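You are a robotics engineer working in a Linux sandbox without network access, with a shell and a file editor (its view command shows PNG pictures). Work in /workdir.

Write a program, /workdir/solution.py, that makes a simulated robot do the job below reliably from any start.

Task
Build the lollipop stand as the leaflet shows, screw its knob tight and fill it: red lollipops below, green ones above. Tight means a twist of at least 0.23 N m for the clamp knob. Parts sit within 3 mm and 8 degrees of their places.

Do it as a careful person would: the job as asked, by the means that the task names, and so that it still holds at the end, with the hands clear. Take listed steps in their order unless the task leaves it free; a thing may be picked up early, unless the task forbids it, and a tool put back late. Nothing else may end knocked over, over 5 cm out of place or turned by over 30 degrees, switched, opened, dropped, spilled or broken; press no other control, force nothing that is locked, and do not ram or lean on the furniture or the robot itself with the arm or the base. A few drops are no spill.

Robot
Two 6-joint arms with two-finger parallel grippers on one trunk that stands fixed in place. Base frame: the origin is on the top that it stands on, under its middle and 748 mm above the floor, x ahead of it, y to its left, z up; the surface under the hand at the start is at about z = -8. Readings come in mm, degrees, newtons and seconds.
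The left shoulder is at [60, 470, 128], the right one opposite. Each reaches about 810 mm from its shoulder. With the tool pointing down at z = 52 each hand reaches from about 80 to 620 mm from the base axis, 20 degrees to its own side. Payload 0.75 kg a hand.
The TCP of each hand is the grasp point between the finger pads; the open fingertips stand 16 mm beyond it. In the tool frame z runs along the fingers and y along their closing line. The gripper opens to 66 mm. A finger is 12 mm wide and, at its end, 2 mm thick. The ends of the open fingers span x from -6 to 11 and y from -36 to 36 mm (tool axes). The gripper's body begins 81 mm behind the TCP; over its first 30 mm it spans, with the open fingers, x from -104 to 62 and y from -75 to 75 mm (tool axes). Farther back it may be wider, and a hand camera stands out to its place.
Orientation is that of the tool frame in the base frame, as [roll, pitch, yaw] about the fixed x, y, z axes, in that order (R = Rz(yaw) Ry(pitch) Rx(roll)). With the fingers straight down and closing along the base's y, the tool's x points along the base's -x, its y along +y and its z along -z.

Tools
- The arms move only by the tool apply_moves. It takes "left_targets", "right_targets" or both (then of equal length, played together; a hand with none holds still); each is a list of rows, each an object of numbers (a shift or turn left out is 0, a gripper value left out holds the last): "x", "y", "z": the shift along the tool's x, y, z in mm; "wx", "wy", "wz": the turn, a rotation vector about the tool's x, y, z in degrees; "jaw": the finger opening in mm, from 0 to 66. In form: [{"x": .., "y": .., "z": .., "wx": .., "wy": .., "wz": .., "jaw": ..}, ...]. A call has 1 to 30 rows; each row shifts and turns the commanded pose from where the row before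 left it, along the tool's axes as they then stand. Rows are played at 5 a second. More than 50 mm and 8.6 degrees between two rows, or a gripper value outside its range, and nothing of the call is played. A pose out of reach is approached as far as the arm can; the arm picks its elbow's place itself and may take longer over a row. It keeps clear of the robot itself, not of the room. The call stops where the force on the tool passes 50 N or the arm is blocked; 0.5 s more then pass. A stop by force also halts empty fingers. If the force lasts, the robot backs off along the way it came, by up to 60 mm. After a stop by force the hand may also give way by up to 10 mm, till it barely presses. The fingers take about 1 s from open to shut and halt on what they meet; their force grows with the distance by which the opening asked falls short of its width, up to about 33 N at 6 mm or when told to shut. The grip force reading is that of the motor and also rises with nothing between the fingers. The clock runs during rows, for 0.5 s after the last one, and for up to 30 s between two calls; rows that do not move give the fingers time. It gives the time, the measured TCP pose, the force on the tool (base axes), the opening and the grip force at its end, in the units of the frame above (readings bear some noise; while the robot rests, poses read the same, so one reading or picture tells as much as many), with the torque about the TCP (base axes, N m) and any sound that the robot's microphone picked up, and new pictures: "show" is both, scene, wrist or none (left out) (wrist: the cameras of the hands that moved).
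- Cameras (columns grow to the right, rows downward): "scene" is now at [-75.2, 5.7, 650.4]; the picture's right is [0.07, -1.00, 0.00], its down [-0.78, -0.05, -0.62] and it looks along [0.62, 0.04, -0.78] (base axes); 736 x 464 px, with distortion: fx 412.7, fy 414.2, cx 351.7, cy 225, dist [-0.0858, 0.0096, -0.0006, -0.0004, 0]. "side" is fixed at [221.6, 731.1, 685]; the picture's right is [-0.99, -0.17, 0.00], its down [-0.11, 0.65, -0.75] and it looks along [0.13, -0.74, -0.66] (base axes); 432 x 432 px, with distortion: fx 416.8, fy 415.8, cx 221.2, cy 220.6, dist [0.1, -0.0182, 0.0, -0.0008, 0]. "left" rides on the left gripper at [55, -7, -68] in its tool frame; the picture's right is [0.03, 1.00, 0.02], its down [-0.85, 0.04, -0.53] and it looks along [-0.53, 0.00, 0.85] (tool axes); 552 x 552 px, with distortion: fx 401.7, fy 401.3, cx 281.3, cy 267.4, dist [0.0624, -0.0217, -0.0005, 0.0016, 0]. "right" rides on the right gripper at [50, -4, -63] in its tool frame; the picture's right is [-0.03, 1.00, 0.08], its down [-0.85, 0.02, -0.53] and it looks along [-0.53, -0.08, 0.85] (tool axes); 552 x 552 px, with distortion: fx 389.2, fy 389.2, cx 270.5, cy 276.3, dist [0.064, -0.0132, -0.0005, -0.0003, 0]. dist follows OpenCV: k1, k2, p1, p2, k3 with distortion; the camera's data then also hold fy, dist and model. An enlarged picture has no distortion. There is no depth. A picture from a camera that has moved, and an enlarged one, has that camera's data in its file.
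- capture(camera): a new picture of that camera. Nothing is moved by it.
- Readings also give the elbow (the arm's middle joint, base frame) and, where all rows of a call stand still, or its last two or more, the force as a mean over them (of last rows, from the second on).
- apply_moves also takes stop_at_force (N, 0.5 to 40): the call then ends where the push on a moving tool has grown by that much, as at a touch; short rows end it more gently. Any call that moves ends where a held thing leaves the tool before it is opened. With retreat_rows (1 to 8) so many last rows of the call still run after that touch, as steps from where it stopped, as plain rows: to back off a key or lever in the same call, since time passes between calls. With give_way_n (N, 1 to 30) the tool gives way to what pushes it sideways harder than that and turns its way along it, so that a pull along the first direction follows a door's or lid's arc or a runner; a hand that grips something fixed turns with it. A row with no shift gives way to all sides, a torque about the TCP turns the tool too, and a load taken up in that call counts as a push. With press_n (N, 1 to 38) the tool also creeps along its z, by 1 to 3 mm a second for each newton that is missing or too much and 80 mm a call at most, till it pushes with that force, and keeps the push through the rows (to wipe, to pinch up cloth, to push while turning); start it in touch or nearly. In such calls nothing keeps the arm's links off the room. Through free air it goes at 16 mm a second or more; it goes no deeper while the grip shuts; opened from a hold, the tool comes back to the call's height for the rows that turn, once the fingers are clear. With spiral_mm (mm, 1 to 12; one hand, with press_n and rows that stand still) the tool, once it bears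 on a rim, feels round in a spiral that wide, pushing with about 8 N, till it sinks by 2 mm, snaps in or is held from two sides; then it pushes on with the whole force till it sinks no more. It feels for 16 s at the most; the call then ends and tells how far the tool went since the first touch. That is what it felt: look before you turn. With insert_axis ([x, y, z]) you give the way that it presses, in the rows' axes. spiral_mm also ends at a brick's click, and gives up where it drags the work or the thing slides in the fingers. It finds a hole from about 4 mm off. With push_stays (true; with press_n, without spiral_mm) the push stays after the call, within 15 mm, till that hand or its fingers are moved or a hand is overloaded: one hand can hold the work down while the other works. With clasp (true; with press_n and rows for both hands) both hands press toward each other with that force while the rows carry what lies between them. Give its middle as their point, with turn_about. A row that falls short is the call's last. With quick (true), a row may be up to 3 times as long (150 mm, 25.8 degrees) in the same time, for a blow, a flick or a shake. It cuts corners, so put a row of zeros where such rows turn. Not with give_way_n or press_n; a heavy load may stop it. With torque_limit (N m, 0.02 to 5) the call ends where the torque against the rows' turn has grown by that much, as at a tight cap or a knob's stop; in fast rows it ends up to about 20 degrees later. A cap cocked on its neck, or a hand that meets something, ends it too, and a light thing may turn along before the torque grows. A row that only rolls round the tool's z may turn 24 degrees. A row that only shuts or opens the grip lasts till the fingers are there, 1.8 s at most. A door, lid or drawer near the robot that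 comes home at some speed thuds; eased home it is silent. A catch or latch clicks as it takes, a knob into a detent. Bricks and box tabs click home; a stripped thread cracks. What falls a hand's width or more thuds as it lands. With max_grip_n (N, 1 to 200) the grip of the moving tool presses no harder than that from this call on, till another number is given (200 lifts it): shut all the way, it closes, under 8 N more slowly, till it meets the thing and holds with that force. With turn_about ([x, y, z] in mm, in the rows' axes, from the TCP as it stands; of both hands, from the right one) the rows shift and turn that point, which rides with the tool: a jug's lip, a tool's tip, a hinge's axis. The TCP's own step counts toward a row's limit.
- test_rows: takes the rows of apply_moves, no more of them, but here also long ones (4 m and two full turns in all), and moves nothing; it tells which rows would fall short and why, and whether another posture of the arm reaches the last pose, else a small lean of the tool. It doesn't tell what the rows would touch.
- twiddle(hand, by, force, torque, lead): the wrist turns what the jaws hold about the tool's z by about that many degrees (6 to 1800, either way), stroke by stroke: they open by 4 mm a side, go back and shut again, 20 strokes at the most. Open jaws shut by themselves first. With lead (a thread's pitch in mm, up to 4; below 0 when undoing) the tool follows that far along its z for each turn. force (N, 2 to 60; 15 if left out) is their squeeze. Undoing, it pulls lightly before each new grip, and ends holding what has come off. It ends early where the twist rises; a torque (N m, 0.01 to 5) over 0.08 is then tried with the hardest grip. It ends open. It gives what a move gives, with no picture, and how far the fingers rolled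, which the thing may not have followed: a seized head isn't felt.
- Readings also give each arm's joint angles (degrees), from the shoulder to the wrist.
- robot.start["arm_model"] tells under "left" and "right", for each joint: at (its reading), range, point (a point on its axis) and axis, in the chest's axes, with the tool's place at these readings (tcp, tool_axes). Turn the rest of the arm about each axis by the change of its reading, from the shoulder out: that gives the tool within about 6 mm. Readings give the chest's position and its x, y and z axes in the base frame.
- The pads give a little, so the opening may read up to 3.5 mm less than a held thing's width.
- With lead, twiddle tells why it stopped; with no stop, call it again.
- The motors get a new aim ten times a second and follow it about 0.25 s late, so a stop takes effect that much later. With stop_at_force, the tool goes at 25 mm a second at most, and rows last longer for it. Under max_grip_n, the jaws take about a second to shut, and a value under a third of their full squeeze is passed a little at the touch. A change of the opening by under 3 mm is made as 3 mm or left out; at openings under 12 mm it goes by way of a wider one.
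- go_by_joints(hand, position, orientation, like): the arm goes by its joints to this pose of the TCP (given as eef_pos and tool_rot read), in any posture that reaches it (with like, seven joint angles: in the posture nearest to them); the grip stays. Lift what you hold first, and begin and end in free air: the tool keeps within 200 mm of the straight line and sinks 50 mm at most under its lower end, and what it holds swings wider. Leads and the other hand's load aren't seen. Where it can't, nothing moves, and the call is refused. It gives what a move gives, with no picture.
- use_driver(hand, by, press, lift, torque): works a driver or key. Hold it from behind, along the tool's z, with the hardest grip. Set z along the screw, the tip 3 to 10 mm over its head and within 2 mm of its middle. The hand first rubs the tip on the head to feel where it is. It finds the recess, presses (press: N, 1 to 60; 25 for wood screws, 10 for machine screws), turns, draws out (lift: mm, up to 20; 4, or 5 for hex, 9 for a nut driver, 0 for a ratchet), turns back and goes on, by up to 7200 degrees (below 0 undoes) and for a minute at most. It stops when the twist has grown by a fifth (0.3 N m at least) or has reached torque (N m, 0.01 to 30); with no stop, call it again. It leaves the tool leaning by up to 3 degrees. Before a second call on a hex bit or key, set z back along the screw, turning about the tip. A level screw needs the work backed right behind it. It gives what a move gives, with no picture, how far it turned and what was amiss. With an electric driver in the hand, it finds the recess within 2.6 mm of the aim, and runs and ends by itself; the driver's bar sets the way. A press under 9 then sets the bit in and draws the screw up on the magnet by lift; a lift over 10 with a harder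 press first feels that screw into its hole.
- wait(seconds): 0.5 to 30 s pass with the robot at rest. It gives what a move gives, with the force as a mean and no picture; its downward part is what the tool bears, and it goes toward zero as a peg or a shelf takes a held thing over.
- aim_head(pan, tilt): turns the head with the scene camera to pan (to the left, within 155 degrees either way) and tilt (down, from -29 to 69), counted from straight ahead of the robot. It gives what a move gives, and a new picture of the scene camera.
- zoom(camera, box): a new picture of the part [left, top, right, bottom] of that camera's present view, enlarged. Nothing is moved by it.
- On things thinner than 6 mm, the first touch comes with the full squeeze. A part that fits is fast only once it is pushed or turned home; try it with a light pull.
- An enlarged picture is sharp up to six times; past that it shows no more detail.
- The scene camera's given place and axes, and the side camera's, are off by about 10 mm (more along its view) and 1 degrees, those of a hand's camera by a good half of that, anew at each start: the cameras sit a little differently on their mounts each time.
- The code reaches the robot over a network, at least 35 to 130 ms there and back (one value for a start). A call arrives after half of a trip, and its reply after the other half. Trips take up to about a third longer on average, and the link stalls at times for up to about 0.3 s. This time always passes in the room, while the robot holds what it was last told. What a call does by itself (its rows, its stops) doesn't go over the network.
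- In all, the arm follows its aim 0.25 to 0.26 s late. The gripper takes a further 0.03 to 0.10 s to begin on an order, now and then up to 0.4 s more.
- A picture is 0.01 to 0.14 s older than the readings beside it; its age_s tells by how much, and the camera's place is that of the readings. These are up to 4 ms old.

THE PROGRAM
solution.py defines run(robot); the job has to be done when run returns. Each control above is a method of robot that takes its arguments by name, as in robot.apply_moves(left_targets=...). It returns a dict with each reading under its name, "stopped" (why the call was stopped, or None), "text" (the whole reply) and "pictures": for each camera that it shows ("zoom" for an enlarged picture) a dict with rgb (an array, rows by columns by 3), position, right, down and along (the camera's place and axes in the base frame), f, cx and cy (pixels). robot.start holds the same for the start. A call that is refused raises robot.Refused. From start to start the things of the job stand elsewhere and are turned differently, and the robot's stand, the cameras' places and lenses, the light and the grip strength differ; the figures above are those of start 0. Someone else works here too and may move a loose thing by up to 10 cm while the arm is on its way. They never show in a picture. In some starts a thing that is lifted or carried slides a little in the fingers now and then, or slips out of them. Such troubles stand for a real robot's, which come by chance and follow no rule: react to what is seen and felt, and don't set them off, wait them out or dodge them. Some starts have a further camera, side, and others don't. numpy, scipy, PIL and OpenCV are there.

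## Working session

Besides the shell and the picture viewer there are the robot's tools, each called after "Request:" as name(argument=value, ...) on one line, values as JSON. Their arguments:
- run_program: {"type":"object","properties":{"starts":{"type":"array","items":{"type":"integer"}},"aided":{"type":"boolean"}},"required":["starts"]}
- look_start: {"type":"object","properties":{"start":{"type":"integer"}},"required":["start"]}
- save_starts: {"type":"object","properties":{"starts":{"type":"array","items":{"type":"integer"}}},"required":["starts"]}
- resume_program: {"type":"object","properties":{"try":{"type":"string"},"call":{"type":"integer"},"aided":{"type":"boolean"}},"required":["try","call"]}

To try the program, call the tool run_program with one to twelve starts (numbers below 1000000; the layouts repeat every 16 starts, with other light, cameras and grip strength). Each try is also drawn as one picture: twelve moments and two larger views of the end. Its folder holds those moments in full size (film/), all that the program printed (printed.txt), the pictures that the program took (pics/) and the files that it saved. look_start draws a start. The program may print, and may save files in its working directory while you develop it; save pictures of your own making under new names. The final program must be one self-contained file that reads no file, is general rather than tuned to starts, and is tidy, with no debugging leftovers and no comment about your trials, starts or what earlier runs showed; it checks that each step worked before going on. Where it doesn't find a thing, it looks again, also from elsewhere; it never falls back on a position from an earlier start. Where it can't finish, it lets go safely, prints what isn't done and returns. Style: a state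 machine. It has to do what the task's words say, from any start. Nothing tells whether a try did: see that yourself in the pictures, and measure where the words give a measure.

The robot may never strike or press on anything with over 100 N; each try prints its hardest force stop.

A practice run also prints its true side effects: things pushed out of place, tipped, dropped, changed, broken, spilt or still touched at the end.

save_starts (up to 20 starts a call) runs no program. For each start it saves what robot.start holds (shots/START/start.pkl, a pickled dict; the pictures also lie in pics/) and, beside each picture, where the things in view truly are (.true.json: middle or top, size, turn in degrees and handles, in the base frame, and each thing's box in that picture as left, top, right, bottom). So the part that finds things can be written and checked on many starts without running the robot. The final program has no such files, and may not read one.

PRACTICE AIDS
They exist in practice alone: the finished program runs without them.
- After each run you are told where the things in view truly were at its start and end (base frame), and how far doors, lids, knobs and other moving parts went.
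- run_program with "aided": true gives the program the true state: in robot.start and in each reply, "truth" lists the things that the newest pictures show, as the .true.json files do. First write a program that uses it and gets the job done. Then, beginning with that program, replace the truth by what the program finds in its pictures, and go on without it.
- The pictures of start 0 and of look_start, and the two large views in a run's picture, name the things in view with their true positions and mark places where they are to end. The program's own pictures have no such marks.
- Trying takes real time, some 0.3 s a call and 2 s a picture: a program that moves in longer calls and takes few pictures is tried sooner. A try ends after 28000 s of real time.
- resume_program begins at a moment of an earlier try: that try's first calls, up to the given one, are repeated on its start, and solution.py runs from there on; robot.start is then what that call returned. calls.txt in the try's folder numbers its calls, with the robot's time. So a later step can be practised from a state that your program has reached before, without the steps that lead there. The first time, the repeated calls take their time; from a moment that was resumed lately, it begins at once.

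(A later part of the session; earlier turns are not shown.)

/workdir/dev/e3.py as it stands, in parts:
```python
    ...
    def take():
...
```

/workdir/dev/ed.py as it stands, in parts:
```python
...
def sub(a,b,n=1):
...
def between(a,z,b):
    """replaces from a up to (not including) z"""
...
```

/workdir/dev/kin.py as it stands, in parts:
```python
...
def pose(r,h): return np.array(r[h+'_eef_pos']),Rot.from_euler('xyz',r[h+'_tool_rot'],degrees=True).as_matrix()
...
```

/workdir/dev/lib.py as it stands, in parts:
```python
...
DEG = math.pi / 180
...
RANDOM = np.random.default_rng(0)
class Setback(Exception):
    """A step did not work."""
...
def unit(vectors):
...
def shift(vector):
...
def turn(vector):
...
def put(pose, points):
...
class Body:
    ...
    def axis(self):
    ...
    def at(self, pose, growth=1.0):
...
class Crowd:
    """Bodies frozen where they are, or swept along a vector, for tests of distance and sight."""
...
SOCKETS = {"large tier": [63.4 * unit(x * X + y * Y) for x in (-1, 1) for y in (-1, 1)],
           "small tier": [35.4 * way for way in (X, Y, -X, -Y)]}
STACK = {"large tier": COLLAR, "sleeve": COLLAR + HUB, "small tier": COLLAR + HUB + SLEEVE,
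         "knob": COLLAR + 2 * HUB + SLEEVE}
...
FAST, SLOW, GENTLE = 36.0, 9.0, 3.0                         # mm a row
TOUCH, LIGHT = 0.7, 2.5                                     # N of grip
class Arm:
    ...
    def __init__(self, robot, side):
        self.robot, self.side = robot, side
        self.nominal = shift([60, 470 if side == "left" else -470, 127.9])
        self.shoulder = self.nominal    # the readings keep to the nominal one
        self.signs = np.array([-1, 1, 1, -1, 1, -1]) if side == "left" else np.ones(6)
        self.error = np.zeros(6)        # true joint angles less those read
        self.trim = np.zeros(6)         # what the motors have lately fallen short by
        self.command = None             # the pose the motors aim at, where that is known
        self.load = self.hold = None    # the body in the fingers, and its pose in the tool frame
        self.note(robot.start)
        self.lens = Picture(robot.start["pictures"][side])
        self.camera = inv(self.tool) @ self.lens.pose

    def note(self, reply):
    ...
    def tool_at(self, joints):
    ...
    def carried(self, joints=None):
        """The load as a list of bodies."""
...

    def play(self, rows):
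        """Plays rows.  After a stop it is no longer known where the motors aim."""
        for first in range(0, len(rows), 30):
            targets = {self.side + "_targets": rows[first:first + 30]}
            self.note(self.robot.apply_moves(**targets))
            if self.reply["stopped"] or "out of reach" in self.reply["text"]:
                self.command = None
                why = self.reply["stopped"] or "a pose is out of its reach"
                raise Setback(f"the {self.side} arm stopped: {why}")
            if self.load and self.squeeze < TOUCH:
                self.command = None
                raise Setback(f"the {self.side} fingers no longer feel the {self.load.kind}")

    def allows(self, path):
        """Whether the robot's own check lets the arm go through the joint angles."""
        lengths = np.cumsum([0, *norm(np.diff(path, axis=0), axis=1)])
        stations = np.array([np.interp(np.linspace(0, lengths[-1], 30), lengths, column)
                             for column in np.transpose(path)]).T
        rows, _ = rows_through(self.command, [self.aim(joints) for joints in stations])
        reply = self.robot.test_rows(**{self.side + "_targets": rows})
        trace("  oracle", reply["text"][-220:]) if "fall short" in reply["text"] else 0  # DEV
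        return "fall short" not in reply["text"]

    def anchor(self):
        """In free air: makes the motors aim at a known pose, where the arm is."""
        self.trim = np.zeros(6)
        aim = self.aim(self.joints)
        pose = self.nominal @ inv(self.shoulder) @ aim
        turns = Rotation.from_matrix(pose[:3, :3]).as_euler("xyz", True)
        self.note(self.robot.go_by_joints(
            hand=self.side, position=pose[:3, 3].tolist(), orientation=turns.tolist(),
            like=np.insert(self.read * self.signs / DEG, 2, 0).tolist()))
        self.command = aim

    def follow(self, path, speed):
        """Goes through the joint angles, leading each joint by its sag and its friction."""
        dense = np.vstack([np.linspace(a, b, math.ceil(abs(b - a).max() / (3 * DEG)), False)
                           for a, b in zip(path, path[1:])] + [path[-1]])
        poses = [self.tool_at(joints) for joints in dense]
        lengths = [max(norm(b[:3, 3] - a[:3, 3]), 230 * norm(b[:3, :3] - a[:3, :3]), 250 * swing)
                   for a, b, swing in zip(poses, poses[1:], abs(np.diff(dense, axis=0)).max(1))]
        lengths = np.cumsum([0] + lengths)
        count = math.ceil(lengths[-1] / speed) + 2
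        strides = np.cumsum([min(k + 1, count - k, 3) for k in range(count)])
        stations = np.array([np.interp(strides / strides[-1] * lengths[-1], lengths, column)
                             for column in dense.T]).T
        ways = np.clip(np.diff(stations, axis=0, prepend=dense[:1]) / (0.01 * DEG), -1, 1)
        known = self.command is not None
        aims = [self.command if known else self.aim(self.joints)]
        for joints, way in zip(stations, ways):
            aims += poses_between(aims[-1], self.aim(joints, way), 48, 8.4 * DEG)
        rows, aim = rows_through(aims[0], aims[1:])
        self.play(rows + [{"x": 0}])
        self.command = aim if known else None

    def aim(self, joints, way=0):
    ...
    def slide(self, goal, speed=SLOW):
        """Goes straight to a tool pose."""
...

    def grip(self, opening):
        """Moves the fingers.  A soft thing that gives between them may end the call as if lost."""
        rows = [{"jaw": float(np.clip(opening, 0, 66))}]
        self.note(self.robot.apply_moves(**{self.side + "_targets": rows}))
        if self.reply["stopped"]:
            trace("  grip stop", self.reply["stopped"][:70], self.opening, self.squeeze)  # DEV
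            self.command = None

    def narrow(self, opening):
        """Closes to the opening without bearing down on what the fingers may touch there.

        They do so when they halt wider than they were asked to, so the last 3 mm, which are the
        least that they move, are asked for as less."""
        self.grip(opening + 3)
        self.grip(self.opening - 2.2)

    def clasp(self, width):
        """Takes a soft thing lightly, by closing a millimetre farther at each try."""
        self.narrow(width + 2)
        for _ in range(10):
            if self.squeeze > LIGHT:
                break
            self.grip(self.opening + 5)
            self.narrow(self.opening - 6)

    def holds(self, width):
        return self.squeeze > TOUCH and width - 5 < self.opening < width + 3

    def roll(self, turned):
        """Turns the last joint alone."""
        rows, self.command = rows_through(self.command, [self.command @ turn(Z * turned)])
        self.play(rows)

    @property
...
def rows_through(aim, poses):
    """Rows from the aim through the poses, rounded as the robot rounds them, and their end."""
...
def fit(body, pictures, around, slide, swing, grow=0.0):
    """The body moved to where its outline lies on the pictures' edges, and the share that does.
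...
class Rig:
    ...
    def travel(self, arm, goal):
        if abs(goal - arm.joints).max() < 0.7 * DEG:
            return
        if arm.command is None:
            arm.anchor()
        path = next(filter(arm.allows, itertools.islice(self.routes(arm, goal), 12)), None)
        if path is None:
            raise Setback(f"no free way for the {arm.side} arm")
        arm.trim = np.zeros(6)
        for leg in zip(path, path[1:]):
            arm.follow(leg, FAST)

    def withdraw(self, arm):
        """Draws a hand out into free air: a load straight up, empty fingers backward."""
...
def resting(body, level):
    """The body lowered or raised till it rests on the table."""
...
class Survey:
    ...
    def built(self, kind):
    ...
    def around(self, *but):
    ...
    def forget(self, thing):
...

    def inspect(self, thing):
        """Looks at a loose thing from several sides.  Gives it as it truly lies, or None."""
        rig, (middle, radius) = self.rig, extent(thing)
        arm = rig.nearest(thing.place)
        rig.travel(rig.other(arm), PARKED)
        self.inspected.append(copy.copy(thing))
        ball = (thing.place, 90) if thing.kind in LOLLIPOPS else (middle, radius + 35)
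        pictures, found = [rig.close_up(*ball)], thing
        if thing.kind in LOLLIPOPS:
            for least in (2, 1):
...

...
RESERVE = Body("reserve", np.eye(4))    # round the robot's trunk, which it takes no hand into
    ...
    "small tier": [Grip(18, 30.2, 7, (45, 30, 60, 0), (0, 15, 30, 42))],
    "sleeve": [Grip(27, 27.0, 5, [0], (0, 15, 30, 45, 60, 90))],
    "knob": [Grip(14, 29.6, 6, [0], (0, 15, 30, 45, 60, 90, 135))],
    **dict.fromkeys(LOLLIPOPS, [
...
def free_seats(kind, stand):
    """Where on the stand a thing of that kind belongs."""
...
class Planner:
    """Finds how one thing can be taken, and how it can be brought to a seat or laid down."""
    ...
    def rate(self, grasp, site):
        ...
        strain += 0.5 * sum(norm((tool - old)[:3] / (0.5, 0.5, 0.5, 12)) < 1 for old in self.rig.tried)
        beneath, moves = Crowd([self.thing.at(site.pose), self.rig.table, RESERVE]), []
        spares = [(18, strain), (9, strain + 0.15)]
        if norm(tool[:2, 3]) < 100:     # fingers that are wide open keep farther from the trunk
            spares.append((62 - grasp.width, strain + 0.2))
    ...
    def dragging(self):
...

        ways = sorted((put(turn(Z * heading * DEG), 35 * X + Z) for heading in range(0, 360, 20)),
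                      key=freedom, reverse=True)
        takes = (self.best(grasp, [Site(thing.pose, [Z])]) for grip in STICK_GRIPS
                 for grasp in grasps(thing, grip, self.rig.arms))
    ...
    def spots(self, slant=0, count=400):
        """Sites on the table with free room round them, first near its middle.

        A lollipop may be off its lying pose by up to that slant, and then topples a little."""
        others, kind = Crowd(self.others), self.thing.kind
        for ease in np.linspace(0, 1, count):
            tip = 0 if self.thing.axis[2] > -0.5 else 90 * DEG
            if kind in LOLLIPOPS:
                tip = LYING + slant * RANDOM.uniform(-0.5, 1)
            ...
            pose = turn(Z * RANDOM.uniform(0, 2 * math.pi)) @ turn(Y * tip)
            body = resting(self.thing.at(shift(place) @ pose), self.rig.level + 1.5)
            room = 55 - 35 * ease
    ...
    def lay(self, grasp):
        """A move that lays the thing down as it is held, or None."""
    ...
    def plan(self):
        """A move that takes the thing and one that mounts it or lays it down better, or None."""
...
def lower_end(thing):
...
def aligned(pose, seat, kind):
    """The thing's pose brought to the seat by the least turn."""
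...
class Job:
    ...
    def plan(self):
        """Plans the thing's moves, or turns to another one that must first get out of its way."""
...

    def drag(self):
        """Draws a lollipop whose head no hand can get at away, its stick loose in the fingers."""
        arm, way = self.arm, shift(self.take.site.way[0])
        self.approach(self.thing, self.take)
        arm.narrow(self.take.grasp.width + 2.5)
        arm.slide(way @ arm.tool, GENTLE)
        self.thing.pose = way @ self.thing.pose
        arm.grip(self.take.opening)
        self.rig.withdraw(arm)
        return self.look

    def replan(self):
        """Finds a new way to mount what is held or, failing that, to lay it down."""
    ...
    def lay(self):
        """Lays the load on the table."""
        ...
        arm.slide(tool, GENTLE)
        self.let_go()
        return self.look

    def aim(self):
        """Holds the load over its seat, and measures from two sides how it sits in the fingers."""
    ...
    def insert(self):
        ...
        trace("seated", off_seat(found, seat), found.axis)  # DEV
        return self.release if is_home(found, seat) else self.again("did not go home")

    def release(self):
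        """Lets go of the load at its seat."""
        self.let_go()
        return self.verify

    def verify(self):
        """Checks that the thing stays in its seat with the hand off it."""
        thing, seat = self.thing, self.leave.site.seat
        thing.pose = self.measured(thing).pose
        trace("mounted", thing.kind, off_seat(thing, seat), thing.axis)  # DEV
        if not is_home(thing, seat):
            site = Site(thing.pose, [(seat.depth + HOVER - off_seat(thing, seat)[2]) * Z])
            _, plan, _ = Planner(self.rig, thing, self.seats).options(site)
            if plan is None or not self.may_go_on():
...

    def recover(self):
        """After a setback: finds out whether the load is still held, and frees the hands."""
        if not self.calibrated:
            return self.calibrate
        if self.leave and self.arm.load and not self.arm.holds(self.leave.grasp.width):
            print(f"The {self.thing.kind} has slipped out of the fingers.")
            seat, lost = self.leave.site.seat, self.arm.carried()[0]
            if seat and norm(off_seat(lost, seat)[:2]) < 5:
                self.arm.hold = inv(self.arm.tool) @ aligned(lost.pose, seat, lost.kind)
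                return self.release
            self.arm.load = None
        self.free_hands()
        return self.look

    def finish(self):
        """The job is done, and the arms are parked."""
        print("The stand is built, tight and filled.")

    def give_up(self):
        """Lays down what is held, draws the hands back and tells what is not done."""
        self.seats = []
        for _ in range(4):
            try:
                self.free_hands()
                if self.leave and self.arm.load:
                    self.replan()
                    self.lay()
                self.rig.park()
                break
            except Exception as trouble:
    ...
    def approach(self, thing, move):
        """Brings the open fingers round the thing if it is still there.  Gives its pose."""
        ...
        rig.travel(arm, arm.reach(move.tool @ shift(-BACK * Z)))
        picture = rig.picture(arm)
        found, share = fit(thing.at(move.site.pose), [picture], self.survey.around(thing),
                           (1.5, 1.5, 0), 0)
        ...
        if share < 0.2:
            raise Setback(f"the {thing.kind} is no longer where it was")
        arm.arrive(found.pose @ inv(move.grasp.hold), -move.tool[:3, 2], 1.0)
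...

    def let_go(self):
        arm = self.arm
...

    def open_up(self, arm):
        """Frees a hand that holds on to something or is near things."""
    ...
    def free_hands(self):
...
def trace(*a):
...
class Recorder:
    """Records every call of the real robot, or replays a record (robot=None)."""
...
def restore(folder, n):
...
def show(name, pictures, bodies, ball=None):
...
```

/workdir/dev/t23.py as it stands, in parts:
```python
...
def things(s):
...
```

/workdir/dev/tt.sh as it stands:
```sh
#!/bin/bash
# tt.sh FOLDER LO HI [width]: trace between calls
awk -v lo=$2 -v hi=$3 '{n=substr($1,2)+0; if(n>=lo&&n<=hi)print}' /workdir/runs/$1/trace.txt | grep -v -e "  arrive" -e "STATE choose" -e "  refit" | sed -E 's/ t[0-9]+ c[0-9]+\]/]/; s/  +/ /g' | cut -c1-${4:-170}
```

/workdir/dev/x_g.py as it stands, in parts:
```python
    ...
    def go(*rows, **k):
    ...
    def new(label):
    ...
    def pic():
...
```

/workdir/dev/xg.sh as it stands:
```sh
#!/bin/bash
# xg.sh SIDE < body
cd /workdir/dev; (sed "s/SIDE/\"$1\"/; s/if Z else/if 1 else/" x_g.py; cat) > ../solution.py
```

Request:
resume_program(try="046_start119", call=425, aided=true)

```text
start 119: the program ran to its end; ended at 624 s after 5 calls; force stops 0; side effects: none; picture: runs/065_start119/film.png
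truly, at the start (base frame, mm): large tier middle [157.0, 258.0, 9.0], turned 68.0 degrees; small tier middle [284.0, -103.0, 9.0], turned -99.0 degrees; spacer sleeve middle [307.0, -244.0, 16.0], turned 158.0 degrees; red lollipop middle [404.0, 244.0, 22.0], turned -49.0 degrees; green lollipop middle [359.0, 86.0, 3.0], turned 37.0 degrees; green lollipop middle [369.0, 479.0, 3.0], turned -77.0 degrees; red lollipop middle [464.0, 319.0, 3.0], turned -117.0 degrees; green lollipop middle [86.0, -43.0, 3.0], turned 24.0 degrees; red lollipop middle [371.0, 66.0, 9.0], turned -73.0 degrees; green lollipop middle [392.0, -253.0, 3.0], turned 154.0 degrees; red lollipop middle [263.0, -352.0, 3.0], turned -124.0 degrees; clamp knob middle [193.0, -109.0, 9.0], turned 174.0 degrees; lollipop stand foot middle [277.0, 44.0, 74.0], turned -124.0 degrees; lollipop holder middle [415.0, -163.0, 18.0], turned -70.0 degrees; lollipop holder middle [374.0, 254.0, 14.0], turned -85.0 degrees; leaflet middle [634.0, 155.0, 133.0], turned -81.0 degrees
truly, at the end (base frame, mm): large tier middle [277.0, 44.0, 51.0], turned 56.0 degrees; small tier middle [277.0, 45.0, 123.0], turned -124.0 degrees; spacer sleeve middle [277.0, 45.0, 87.0], turned 17.0 degrees; red lollipop middle [404.0, 244.0, 22.0], turned -49.0 degrees; green lollipop middle [422.0, 35.0, 3.0], turned 37.0 degrees; green lollipop middle [369.0, 479.0, 3.0], turned -77.0 degrees; red lollipop middle [464.0, 319.0, 3.0], turned -117.0 degrees; green lollipop middle [140.0, -222.0, 3.0], turned -78.0 degrees; red lollipop middle [147.0, 44.0, 3.0], turned -25.0 degrees; green lollipop middle [392.0, -253.0, 3.0], turned 154.0 degrees; red lollipop middle [263.0, -352.0, 3.0], turned -124.0 degrees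; clamp knob middle [175.0, -106.0, 9.0], turned 153.0 degrees; lollipop stand foot middle [277.0, 44.0, 74.0], turned -124.0 degrees; lollipop holder middle [415.0, -163.0, 18.0], turned -70.0 degrees; lollipop holder middle [374.0, 254.0, 14.0], turned -85.0 degrees
a: [1.2] 30.6/32.6 z17.5 [[175.0, -105.0, 9.0]] [2.2] 50.4/0.0 z17.5 [[175.0, -105.0, 9.0]] [3.4] 30.2/33.2 z17.5 [[175.0, -106.0, 9.0]] [4.8] 50.2/0.0 z17.8 [[175.0, -106.0, 9.0]] [6.0] 50.2/0.0 z37.3 [[175.0, -106.0, 9.0]]
```

```bash
cd /workdir/dev; python3 sm.py 046_start163 20; ./tt.sh 046_start163 1130 1160 300 | head -30; python3 sm.py 046_start174 20
```

```text
== 046_start163 [1158 t1735 c159] STATE give_up | mounted 7 lays 2 replans 8 stirs 2 search 0 strokes 7
    181 the large tier is no longer where it was  1
    787 the right arm stopped: stopped in row 1 (right hand): the held thing left the tool; the commanded pose is now  1
    846 the left arm stopped: stopped in row 8 (left hand): the held thing left the tool; the commanded pose is now th 1
    866 the left fingers no longer feel the red  1
    870 the red is not to be seen at its seat  1
    897 the right arm stopped: stopped in row 2 (right hand): the held thing left the tool; the commanded pose is now  1
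    1078 the right arm stopped: stopped in row 1 (right hand): the held thing left the tool; the commanded pose is now  3
    1150 there is no place to lay the red down  5
[1130] view right 1 0.95
[1133] view right 2 0.82
[1136] head red [ 178.63 -383.47 5.03] [1. 0.97 0.99]
[1136] inspect red [ 177.51 -384.39 4.86] [-1.62 -1.42 -0.13] [-0.31 -0.95 -0.01] 3.36 -82.02 3 0.66
[1136] STATE plan
[1136] plan red takes 15 direct inf tried 13.50 ('right', (0.84), array([ 178., -384., 5.]), array([-0.59, 0.01, -0.81])) ('right', (0.83), array([ 168., -161., 7.]), array([-0.47, -0. , -0.88])) axis [ 0.46 -0.87 0.18] width 25.94 way [ 0. 0. 50.]
[1136] STATE pick
[1140] pre-grasp [-0.15 0.33 0. ] 0.60
[1143] grip 23.50 25.94 27.70
[1144] SETBACK the right arm stopped: stopped in row 1 (right hand): the held thing left the tool; the commanded pose is now the measured one 
[1144] STATE recover
[1145] STATE look
[1150] stand [0. 0. 0.] 0.01 0.64
[1150] STATE replan
[1150] SETBACK there is no place to lay the red down 
[1150] STATE recover
[1150] STATE look
[1152] stand [-0. -0.01 0. ] 0.01 0.64
[1152] STATE replan
[1152] SETBACK there is no place to lay the red down 
[1152] STATE recover
[1152] STATE look
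[1154] stand [ 0.01 -0. 0. ] -0.02 0.64
[1154] STATE replan
[1154] SETBACK there is no place to lay the red down 
[1154] STATE recover
[1154] STATE look
[1156] stand [-0.01 0. 0. ] -0.01 0.64
[1156] STATE replan
[1156] SETBACK there is no place to lay the red down 
== 046_start174 [1251 t1922 c146] STATE give_up | mounted 6 lays 0 replans 0 stirs 0 search 0 strokes 7
    161 the left arm stopped: stopped in row 1 (left hand): the held thing left the tool; the commanded pose is now th 1
    193 the fingers did not close on the red  3
    865 no free way for the left arm  1
    1009 the right arm stopped: stopped in row 3 (right hand): the held thing left the tool; the commanded pose is now  1
    1091 the fingers did not close on the red  3
    1160 the red is no longer where it was  1
    1181 the fingers did not close on the red  1
    1202 the left fingers no longer feel the red  1
    1225 the fingers did not close on the red  2
```

```bash
cd /workdir/dev; ./xg.sh right <<'E'
    w = lambda: st["r"][S + "_grip_width"]
    def quiet(*rows): st["r"] = robot.apply_moves(**{S + "_targets": list(rows)}, max_grip_n=200)
    def T(): out.append(str([(t["centre"], t["size"]) for t in st["r"]["truth"] if "red" in t["name"] and t["centre"][1] < -300]))
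    new("go"); go(*[{"x": 8.3}] * 4); go({"z": 1}, {"z": 1}); T(); pic()
    for trial in range(3):
        new("steps"); quiet({"jaw": 8}); go({"jaw": w() - 2.2})
        for i in range(7):
            if st["r"][S + "_finger_force"] > 2.5: break
            quiet({"jaw": w() + 5}); quiet({"jaw": w() - 3}); go({"jaw": w() - 2.2})
        go({"x": 3}, {"x": 3}, {"x": 3}); T(); go({"x": -3}, {"x": -3}, {"x": -3}); pic()
        quiet({"jaw": 14})
    new("")
E
```

```text
(no output)
```

Request:
resume_program(try="047_start119", call=151, aided=true)

```text
start 119: the program ran to its end; ended at 273 s after 84 calls; force stops 0; side effects: ls red broken; picture: runs/066_start119/film.png
truly, at the start (base frame, mm): large tier middle [157.0, 258.0, 9.0], turned 68.0 degrees; small tier middle [284.0, -103.0, 9.0], turned -99.0 degrees; spacer sleeve middle [307.0, -244.0, 16.0], turned 158.0 degrees; red lollipop middle [404.0, 244.0, 22.0], turned -49.0 degrees; green lollipop middle [359.0, 86.0, 3.0], turned 37.0 degrees; green lollipop middle [369.0, 479.0, 3.0], turned -77.0 degrees; red lollipop middle [464.0, 319.0, 3.0], turned -117.0 degrees; green lollipop middle [86.0, -43.0, 3.0], turned 24.0 degrees; red lollipop middle [371.0, 66.0, 9.0], turned -73.0 degrees; green lollipop middle [392.0, -253.0, 3.0], turned 154.0 degrees; red lollipop middle [263.0, -352.0, 3.0], turned -124.0 degrees; clamp knob middle [193.0, -109.0, 9.0], turned 174.0 degrees; lollipop stand foot middle [277.0, 44.0, 74.0], turned -124.0 degrees; lollipop holder middle [415.0, -163.0, 18.0], turned -70.0 degrees; lollipop holder middle [374.0, 254.0, 14.0], turned -85.0 degrees; leaflet middle [634.0, 155.0, 133.0], turned -81.0 degrees
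truly, at the end (base frame, mm): large tier middle [157.0, 258.0, 9.0], turned 68.0 degrees; small tier middle [284.0, -103.0, 9.0], turned -99.0 degrees; spacer sleeve middle [307.0, -244.0, 16.0], turned 158.0 degrees; red lollipop middle [404.0, 244.0, 22.0], turned -49.0 degrees; green lollipop middle [359.0, 86.0, 3.0], turned 37.0 degrees; green lollipop middle [369.0, 479.0, 3.0], turned -77.0 degrees; red lollipop middle [464.0, 319.0, 3.0], turned -117.0 degrees; green lollipop middle [86.0, -43.0, 3.0], turned 24.0 degrees; red lollipop middle [371.0, 66.0, 9.0], turned -73.0 degrees; green lollipop middle [392.0, -253.0, 3.0], turned 154.0 degrees; red lollipop middle [260.0, -354.0, 3.0], turned -123.0 degrees; clamp knob middle [193.0, -109.0, 9.0], turned 174.0 degrees; lollipop holder middle [415.0, -163.0, 18.0], turned -70.0 degrees; lollipop stand foot middle [277.0, 44.0, 74.0], turned -124.0 degrees; lollipop holder middle [374.0, 254.0, 14.0], turned -85.0 degrees
go: [1.4] 43.9/0.1 z11.6 [2.4] 43.7/0.1 z11.4 [([263.0, -352.0, 3.0], [27.0, 25.0, 88.0])]
steps: [2.8] 4.7/0.0 z11.3 [6.8] 5.3/0.1 z11.2 [9.9] 4.7/0.1 z11.2 [13.0] 4.2/0.3 z11.2 [16.6] 4.9/0.0 z11.2 [20.1] 5.1/0.1 z11.2 [23.3] 4.4/0.1 z11.3 [26.5] 11.8/0.0 z11.3 [28.2] 3.4/0.1 z11.3 [([261.0, -352.0, 3.0], [27.0, 25.0, 88.0])] [29.4] 3.5/0.1 z11.1
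steps: [2.3] 11.6/0.1 z11.2 [5.8] 7.7/0.1 z11.0 [10.3] 5.5/0.0 z11.1 [13.8] 6.6/0.0 z11.1 [17.2] 5.9/0.0 z11.1 [20.3] 5.5/0.0 z11.1 [23.9] 4.7/0.0 z11.1 [27.5] 4.7/0.1 z11.1 [28.7] 4.7/0.0 z11.0 [([260.0, -354.0, 3.0], [27.0, 25.0, 88.0])] [29.9] 4.4/0.0 z11.1
steps: [2.3] 5.3/0.0 z11.1 [5.9] 6.2/0.1 z11.1 [9.5] 6.1/0.1 z11.1 [12.9] 5.5/0.0 z11.1 [16.4] 5.3/0.7 z11.1 [20.2] 4.9/0.0 z11.3 [23.9] 4.2/0.1 z11.2 [27.0] 2.5/4.2 z11.2 [28.2] 2.5/4.3 z11.2 [([258.0, -352.0, 3.0], [27.0, 25.0, 88.0])] [29.4] 2.5/3.7 z11.2
```

```bash
cd /workdir/dev; sed -n 78,110p src/60_calibration.py; cat src/45_fit.py | sed -n 1,110p
```

```text
        best, fewest = None, math.inf
        for _ in range(4):
            unknowns = 0 * spread
            for own, joints in zip(owners, (slice(0, 6), slice(18, 24))):
                unknowns[joints] = spread[joints] * rough_errors(
                    misses[own], slopes[own][..., joints], unlike[own])
            unknowns, errors = self.refine(unknowns, spread.copy(), unlike)
            strays = max((errors[own] > 0.3 * DEG).mean() if own.sum() > 15 else 1
                         for own in owners)
            if strays < fewest:
                best, fewest = unknowns, strays
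            trace("calibration", len(self.marks), [o.sum() for o in owners], strays, np.median(errors) / DEG)  # DEV
            if strays < 0.25:
                break
        if fewest > 0.5:
            raise Setback("the hands' pictures do not agree with the head's")
        for arm, (joints, camera, shoulder) in zip(self.rig.arms, best[:36].reshape(2, 3, 6)):
            arm.error = joints
            arm.camera, arm.shoulder = nudged(arm.camera, camera), nudged(arm.shoulder, shoulder)
            arm.command = None
            trace(arm.side, joints / DEG, camera[:3], camera[3:] / DEG, shoulder[:3])  # DEV
        for picture, (arm, read) in zip(self.album, self.shots[1:]):
            picture.pose = arm.tool_at(read + arm.error) @ arm.camera
            picture.screens = Crowd(arm.bodies(read + arm.error)[:2])
        self.rig.head.pose = nudged(self.rig.head.pose, best[36:42])
        self.rig.table.pose = shift((self.rig.level + best[42]) * Z)
        trace("head", best[36:39], best[39:42] / DEG, "level", self.rig.level, best[45::3])  # DEV

    def refine(self, unknowns, spread, unlike):
        """Gauss-Newton with each sighting tied to its nearest landmark, ever more strictly."""
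        every = np.arange(len(self.sightings))
        trust = np.array([3 if seen.shot == 0 else 1 for seen in self.sightings])
        for number, tolerance in enumerate(np.r_[np.geomspace(2, 0.15, 9), [0.12] * 4] * DEG):
# -------------------------------------------------------------- fitting bodies to pictures

Edges = namedtuple("Edges", "points normals offsets worth pixel")


def edges_near(body, picture, reach, around):
    """For each visible point of the body's outline, the picture's best edges within reach."""
    solids = [solid for solid in body.solids if solid.colour]
    outlines = [solid.outline(body.inward(picture.eye)) for solid in solids]
    points, normals, outer = (np.concatenate(column) for column in zip(*outlines))
    colours = np.repeat([solid.colour for solid in solids], [len(part[0]) for part in outlines])
    points, normals = body.outward(points), normals @ body.pose[:3, :3].T
    keep = picture.shows(points, around) & ~Crowd([body]).hides(picture.eye, points)
    if keep.sum() < 10:
        return None
    points, normals, outer, colours = points[keep], normals[keep], outer[keep], colours[keep]
    pixel = max(norm(points.mean(0) - picture.eye) / picture.focal[0], 0.25)
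    count = max(math.ceil(2 * reach / pixel), 2) + 5
    offsets = np.arange(-count, count + 1) * pixel / 2
    rgb = picture.colours(points[:, None] + offsets[:, None] * normals[:, None])
    change = np.log(rgb[:, 4:] + 15) - np.log(rgb[:, :-4] + 15)
    strength = norm(change, axis=2)
    peaks = (strength[:, 3:-3] > strength[:, 2:-4]) & (strength[:, 3:-3] >= strength[:, 4:-2])
    worth = peaks * (1 - np.exp(-(strength[:, 3:-3] / 0.16) ** 1.5))
    for colour in set(colours):
        rows = colours == colour
        if colour in ("hole", "black"):
            fitting = (change[rows, 3:-3].sum(2) > 0) | ~outer[rows, None]
        else:
            fitting = is_colour(rgb[rows, :-10], colour)
        worth[rows] *= np.where(fitting, 1, 0.2)
    best = np.argsort(-worth, axis=1)[:, :5]
    return Edges(points, normals, offsets[best + 5], np.take_along_axis(worth, best, 1),
                 np.full(len(points), pixel))


def fit(body, pictures, around, slide, swing, grow=0.0):
    """The body moved to where its outline lies on the pictures' edges, and the share that does.

    slide and swing are the expected errors along and about the base's axes, in mm and degrees;
    grow is that of the scale.  The crowd around may hide parts of the body."""
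    spread = np.r_[slide * np.ones(3), swing * np.ones(3) * DEG, grow]
    size = max(norm(solid.corners, axis=1).max() for solid in body.solids) * body.scale
    gone, share = np.zeros(7), 0.0
    for part in (1, 0.25):
        reach = min(2.2 * part * (spread[:3].max() + spread[3:].max() * size) + 1, 60)
        found = [edges_near(body, picture, reach, around) for picture in pictures]
        if not any(found):
            return body, 0.0
        points, normals, offsets, worth, pixel = map(np.concatenate, zip(*filter(None, found)))
        levers = points - body.place
        slopes = np.c_[normals, np.cross(levers, normals), (levers * normals).sum(1)]
        sharp = (0.45 + 0.6 * pixel)[:, None]

        def support(steps, blur):
            misses = offsets - (steps @ slopes.T)[..., None]
            return worth / (1 + (misses / (sharp + blur * reach / 6)) ** 2) ** 2

        def score(steps, blur):
            unlikely = (((steps + gone) / (spread + 1e-9)) ** 2).sum(-1)
            return support(steps, blur).max(-1).mean(-1) - 0.002 * unlikely

        step = best_step(score, spread, 6, 150) if part == 1 else np.zeros(7)
        for _ in range(6):
            weights = support(step, 0) / sharp ** 2 / 4
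            scaled = slopes * spread
            stiffness = scaled.T @ (scaled * weights.sum(1, keepdims=True)) + np.eye(7)
            pull = scaled.T @ (weights * offsets).sum(1) - gone / (spread + 1e-9)
            step = spread * np.linalg.solve(stiffness, pull)
        share = support(step, 0).max(-1).mean()
        gone = gone + step
        body = body.at(nudged(body.pose, step), 1 + step[6])
    return body, share


def best_fit(bodies, *arguments):
    return max((fit(body, *arguments) for body in bodies), key=lambda result: result[1])


def centred(pictures, body, around, slide, swing=0):
    """Those pictures that show the body, each with its camera shifted to see it just there."""
    kept = []
    for picture in pictures:
        found, share = fit(body, [picture], around, slide, swing)
        trace("  centred", found.place - body.place, share) if VERBOSE else 0  # DEV
        if share > 0.33:
            kept.append(copy.copy(picture))
            kept[-1].pose = shift(body.place - found.place) @ picture.pose
    return kept


def head_votes(colour, radius, places, picture, around=None, known=None):
    """For each place, how much the picture looks like a lollipop's head there, from -1 to 1.

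    What the crowd around hides does not count, nor what is in line with the known things."""
    sight = unit(places - picture.eye)[:, None]
    across = unit(np.cross(sight, picture.pose[:3, 1]))
    turns = np.arange(0, 360, 30)[:, None] * DEG
    ring = radius * (across * np.cos(turns) + np.cross(sight, across) * np.sin(turns))
    points = places[:, None] + 0.72 * ring
    inner, outer = picture.colours(points), picture.colours(points + 0.56 * ring)
    contrast = np.tanh(norm(np.log((inner + 15) / (outer + 15)), axis=2) / 0.4)
    votes = np.where(is_colour(inner, colour), contrast, -1) * picture.covers(points)
    if around:
        points = (points - 0.7 * radius * sight).reshape(-1, 3)
        counts = picture.shows(points, around) & ~known.hides(picture.eye, 2 * points - picture.eye)
        votes *= counts.reshape(votes.shape)
    return votes.mean(1)
```

```bash
cd /workdir/dev; cat > e.py <<'E'
from ed import *
sub('''        self.command = None             # the pose the motors aim at, where that is known
        self.load = self.hold = None    # the body in the fingers, and its pose in the tool frame
        self.note(robot.start)
''','''        self.load = self.hold = None    # the body in the fingers, and its pose in the tool frame
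        self.note(robot.start)
        self.command = self.tool        # the pose that the motors aim at
        self.anchored = False           # whether that is known exactly
''')
between('    def play(self, rows):','    def allows(self','''    def send(self, rows):
        """Plays up to 30 rows.  Tells why they were cut short, if they were."""
        self.note(self.robot.apply_moves(**{self.side + "_targets": rows}))
        if self.reply["stopped"] or "out of reach" in self.reply["text"]:
            self.command, self.anchored = self.tool_at(self.read), False
            return self.reply["stopped"] or "a pose is out of its reach"
        return None

    def play(self, poses, pause=0):
        """Makes the motors aim at the poses in turn, and then rest for so many rows."""
        for first in range(0, len(poses), 29):
            felt = self.squeeze > TOUCH
            rows, self.command = rows_through(self.command, poses[first:first + 29])
            if why := self.send(rows + [{"x": 0}] * pause):
                raise Setback(f"the {self.side} arm stopped: {why}")
            if self.load and felt and self.squeeze <= TOUCH:
                raise Setback(f"the {self.side} fingers no longer feel the {self.load.kind}")

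''')
sub('''        self.command = aim

''','''        self.command, self.anchored = aim, True

''')
sub('''        known = self.command is not None
        aims = [self.command if known else self.aim(self.joints)]
''','''        aims = [self.command]
''')
sub('''        rows, aim = rows_through(aims[0], aims[1:])
        self.play(rows + [{"x": 0}])
        self.command = aim if known else None
''','''        self.play(aims[1:], 1)
''')
between('    def grip(self, opening):','    def narrow(self','''    def grip(self, opening):
        self.send([{"jaw": float(np.clip(opening, 0, 66))}])
        trace("  grip stop", self.reply["stopped"][:70], self.opening, self.squeeze) if self.reply["stopped"] and "held thing" not in self.reply["stopped"] else 0  # DEV

''')
sub('''        """Takes a soft thing lightly, by closing a millimetre farther at each try."""
''','''        """Takes a soft thing lightly, by closing a millimetre farther at each try.

        The last order is too small to move the fingers.  It keeps the robot from taking them
        for empty because they are just where they were asked to be."""
''')
sub('''            self.narrow(self.opening - 6)

''','''            self.narrow(self.opening - 6)
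        self.grip(self.opening + 1)

''')
sub('''        rows, self.command = rows_through(self.command, [self.command @ turn(Z * turned)])
        self.play(rows)
''','''        self.play([self.command @ turn(Z * turned)])
''')
sub('if arm.command is None:','if not arm.anchored:')
sub('            arm.command = None\n','            arm.anchored = False\n')
# survey
sub('''    def inspect(self, thing):
''','''    def spot(self, thing, pose, arm, slide=(1.5, 1.5, 0)):
        """The thing as the hand's camera sees it near that pose, or None."""
        picture = self.rig.picture(arm)
        found, share = fit(thing.at(pose), [picture], self.around(thing), slide, 0)
        trace("spot", found.place - pose[:3, 3], share)  # DEV
        show("spot", [picture], [found])  # DEV
        return found if share > 0.2 else None

    def inspect(self, thing):
''')
between('        picture = rig.picture(arm)\n        found, share = fit(thing.at(move.site.pose)','            raise Setback(f"the {thing.kind} is no longer where','''        found = self.survey.spot(thing, move.site.pose, arm)
        if not found:
''')
between('    def drag(self):','    def replan(self)','''    def drag(self):
        """Sweeps a lollipop whose head no hand can get at aside, its stick loose in the fingers."""
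        arm, way = self.arm, shift(self.take.site.way[0])
        self.approach(self.thing, self.take)
        arm.slide(way @ arm.tool, GENTLE)
        self.thing.pose = way @ self.thing.pose
        self.rig.withdraw(arm)
        self.survey.forget(self.thing)
        return self.look

''')
sub('''        self.let_go()
        return self.look

    def aim''','''        return self.release

    def aim''')
between('    def release(self):','    def verify(self)','''    def release(self):
        """Lets go of the load.  A part on the table that clings to a finger is gripped anew."""
        arm, thing, seat = self.arm, self.thing, self.leave.site.seat
        thing.pose, arm.load = arm.tool @ arm.hold, None
        self.rig.things.append(thing)
        arm.grip(self.leave.opening)
        if not seat and thing.kind in STACK and not self.survey.spot(thing, thing.pose, arm):
            arm.grip(0)
            arm.grip(self.leave.opening)
        self.rig.withdraw(arm)
        return self.verify if seat else self.look

''')
between('    def let_go(self):','    def open_up(self','')
between('    def recover(self):','    def finish(self)','''    def recover(self):
        """After a setback: frees the hands."""
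        if not self.calibrated:
            return self.calibrate
        if self.leave and self.arm.load and not self.arm.holds(self.leave.grasp.width):
            return self.check_load
        self.free_hands()
        return self.look

    def check_load(self):
        """Finds out what has become of a load that the fingers no longer feel."""
        arm, site = self.arm, self.leave.site
        load = arm.carried()[0]
        miss = lower_end(load) - lower_end(load.at(site.pose))
        arrived = norm(miss) < 12
        if arrived or not self.survey.spot(load, load.pose, arm, 4):
            print(f"The {load.kind} has slipped out of the fingers.")
            if site.seat and norm(miss[:2]) < 5:
                arm.hold = inv(arm.tool) @ aligned(load.pose, site.seat, load.kind)
                return self.release
            if arrived:
                return self.release
            arm.load = None
        self.free_hands()
        return self.look

''')
sub('''                    self.lay()
''','''                    self.lay()
                    self.release()
''')
# planner
sub('''        ways = sorted((put(turn(Z * heading * DEG), 35 * X + Z) for heading in range(0, 360, 20)),
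                      key=freedom, reverse=True)
''','''        ahead = 40 * unit(thing.axis * (1, 1, 0)) + Z
        ways = sorted((put(turn(Z * heading * DEG), ahead) for heading in range(-120, 121, 20)),
                      key=freedom, reverse=True)
''')
sub('''        A lollipop may be off its lying pose by up to that slant, and then topples a little."""''','''        With a slant, the thing may be off its resting pose by that much, and topple a little."""''')
sub('''            tip = 0 if self.thing.axis[2] > -0.5 else 90 * DEG
''','''            tip = 90 * DEG if self.thing.axis[2] < -0.5 or slant and kind not in SOCKETS else 0
''')
sub('self.rig.level + 1.5)','self.rig.level + 1.5 + 5 * slant)')
E
python3 e.py; python3 build.py dev; export OMP_NUM_THREADS=1; cat > t57.py <<'E'
from lib import *
import time
def load(f,n):
    f='/workdir/runs/'+f; Recorder(None,f,n); job=restore(f,n)
    for a in job.rig.arms: a.squeeze=0
    return job
job=load('046_start163',1150); t=time.time()
for k in range(3):
    m=Planner(job.rig,job.thing).lay(job.leave.grasp._replace(hold=job.arm.hold)); print(m and (m.cost,m.site.pose[:3,3],m.site.pose[:3,2]),time.time()-t)
job=load('046_start119',479); t=time.time()
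for k in range(3):
    Planner(job.rig,job.thing,free_seats('knob',job.survey.stand)).plan(); print(time.time()-t)
E
python3 t57.py
```

```text
2451 lines
None 1.4407720565795898
None 3.0058908462524414
None 4.498654127120972
[479] plan knob takes 6 direct inf tried 28.00 ('right', (0.0), array([ 301., -411.,   10.]), array([-0.31, -0.4 , -0.87])) ('right', (0.0), array([ 286., -200.,   14.]), array([ 0.5 ,  0.  , -0.87])) axis [-0.87 -0.   -0.5 ] width 31.62 way [ 0.  0. 50.]
2.8316617012023926
[479] plan knob takes 6 direct inf tried 26.25 ('right', (0.0), array([ 301., -411.,   10.]), array([-0.31, -0.4 , -0.87])) ('right', (0.0), array([ 264., -208.,   14.]), array([ 0.03,  0.5 , -0.87])) axis [-0.87 -0.   -0.5 ] width 31.62 way [ 0.  0. 50.]
6.176929950714111
[479] plan knob takes 6 direct inf tried 28.75 ('right', (0.0), array([ 301., -411.,   10.]), array([-0.31, -0.4 , -0.87])) ('right', (0.0), array([ 248., -185.,   14.]), array([-0.33,  0.37, -0.87])) axis [-0.87 -0.   -0.5 ] width 31.62 way [ 0.  0. 50.]
9.487471580505371
```

```bash
cd /workdir/dev; cat > e.py <<'E'
from ed import *
sub('''        beneath, moves = Crowd([self.thing.at(site.pose), self.rig.table, RESERVE]), []
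        spares = [(18, strain), (9, strain + 0.15)]
''','''        beneath = Crowd([self.rig.table, RESERVE] + [self.thing.at(site.pose)] * (not arm.load))
        spares, moves = [(18, strain), (9, strain + 0.15)], []
''')
E
python3 e.py; python3 build.py dev; export OMP_NUM_THREADS=1; cat >> t57.py <<'E'
import lib; lib.trace=lambda *a:0
for tip in (90,180):
  for k in range(4):
    th=job.thing; site=next(Planner(job.rig,th).spots()); th.pose=resting(th.at(shift(site.pose[:3,3])@turn(Z*RANDOM.uniform(0,6.3))@turn(Y*tip*DEG)),job.rig.level).pose; out=[]
    for i in range(6):
        p=Planner(job.rig,th,free_seats('knob',job.survey.stand)).plan()
        if not p: out.append('none'); break
        if p[1].site.seat: out.append('mount'); break
        th.pose=resting(th.at(p[1].site.pose),job.rig.level).pose; out.append(round(th.axis[2]))
    print(tip,out)
E
python3 t57.py | cut -c1-150
```

```text
2451 lines
(np.float64(0.5), array([ 175.8 , -177.38,    6.99]), array([0.47, 0.87, 0.16])) 0.1453077793121338
(np.float64(0.5), array([ 178.  , -147.91,    6.99]), array([-0.99, -0.04,  0.16])) 0.2786281108856201
(np.float64(0.5), array([ 148.96, -157.53,    6.99]), array([0.42, 0.89, 0.16])) 0.4244828224182129
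[479] plan knob takes 6 direct inf tried 28.00 ('right', (0.0), array([ 301., -411.,   10.]), array([-0.31, -0.4 , -0.87])) ('right', (0.0), array([ 2
2.9814844131469727
[479] plan knob takes 6 direct inf tried 26.25 ('right', (0.0), array([ 301., -411.,   10.]), array([-0.31, -0.4 , -0.87])) ('right', (0.0), array([ 2
6.34495210647583
[479] plan knob takes 6 direct inf tried 28.75 ('right', (0.0), array([ 301., -411.,   10.]), array([-0.31, -0.4 , -0.87])) ('right', (0.0), array([ 2
9.680768251419067
90 [0, 0, 0, 0, 0, 0]
90 [0, 0, 0, 0, 0, 0]
90 [0, 0, 0, 0, 0, 0]
90 [0, 0, 0, 0, 0, 0]
180 [0, 0, 0, 0, 0, 0]
180 [0, 0, 0, 0, 0, 0]
180 [0, 0, 0, 0, 0, 0]
180 [0, 0, 0, 0, 0, 0]
```

```bash
cd /workdir/dev; cat > e.py <<'E'
from ed import *
sub('(0, 15, 30, 45, 60, 90, 135)','(0, 15, 28, 38, 52, 65, 90, 128, 142)')
sub('(0, 15, 30, 45, 60, 90))','(0, 15, 30, 42, 52, 65, 90))')
E
python3 e.py; python3 build.py dev; export OMP_NUM_THREADS=1; cat >> t57.py <<'E'
job.survey.forget(job.thing); job.survey.forget(job.survey.built('small tier')[0]); th=job.survey.built('sleeve')[0]; job.survey.stand.remove(th)
for k in range(5):
    site=next(Planner(job.rig,th).spots()); th.pose=resting(th.at(shift(site.pose[:3,3])@turn(Z*RANDOM.uniform(0,6.3))@turn(Y*90*DEG)),job.rig.level).pose; out=[]
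    for i in range(6):
        p=Planner(job.rig,th,free_seats('sleeve',job.survey.stand)).plan()
        if not p: out.append('none'); break
        if p[1].site.seat: out.append('mount'); break
        th.pose=resting(th.at(p[1].site.pose),job.rig.level).pose; out.append(round(th.axis[2]))
    print('sleeve',out)
E
python3 t57.py | cut -c1-150 | tail -13
```

```text
2451 lines
90 [0, 0, 0, 0, 0, 1]
90 [0, 1, 'mount']
90 [0, 1, 'mount']
90 [1, 'mount']
180 [0, 0, 1, 'mount']
180 [0, 0, 1, 'mount']
180 [0, 0, 1, 'mount']
180 [0, 0, 1, 'mount']
sleeve ['mount']
sleeve ['mount']
sleeve ['mount']
sleeve ['mount']
sleeve ['mount']
```

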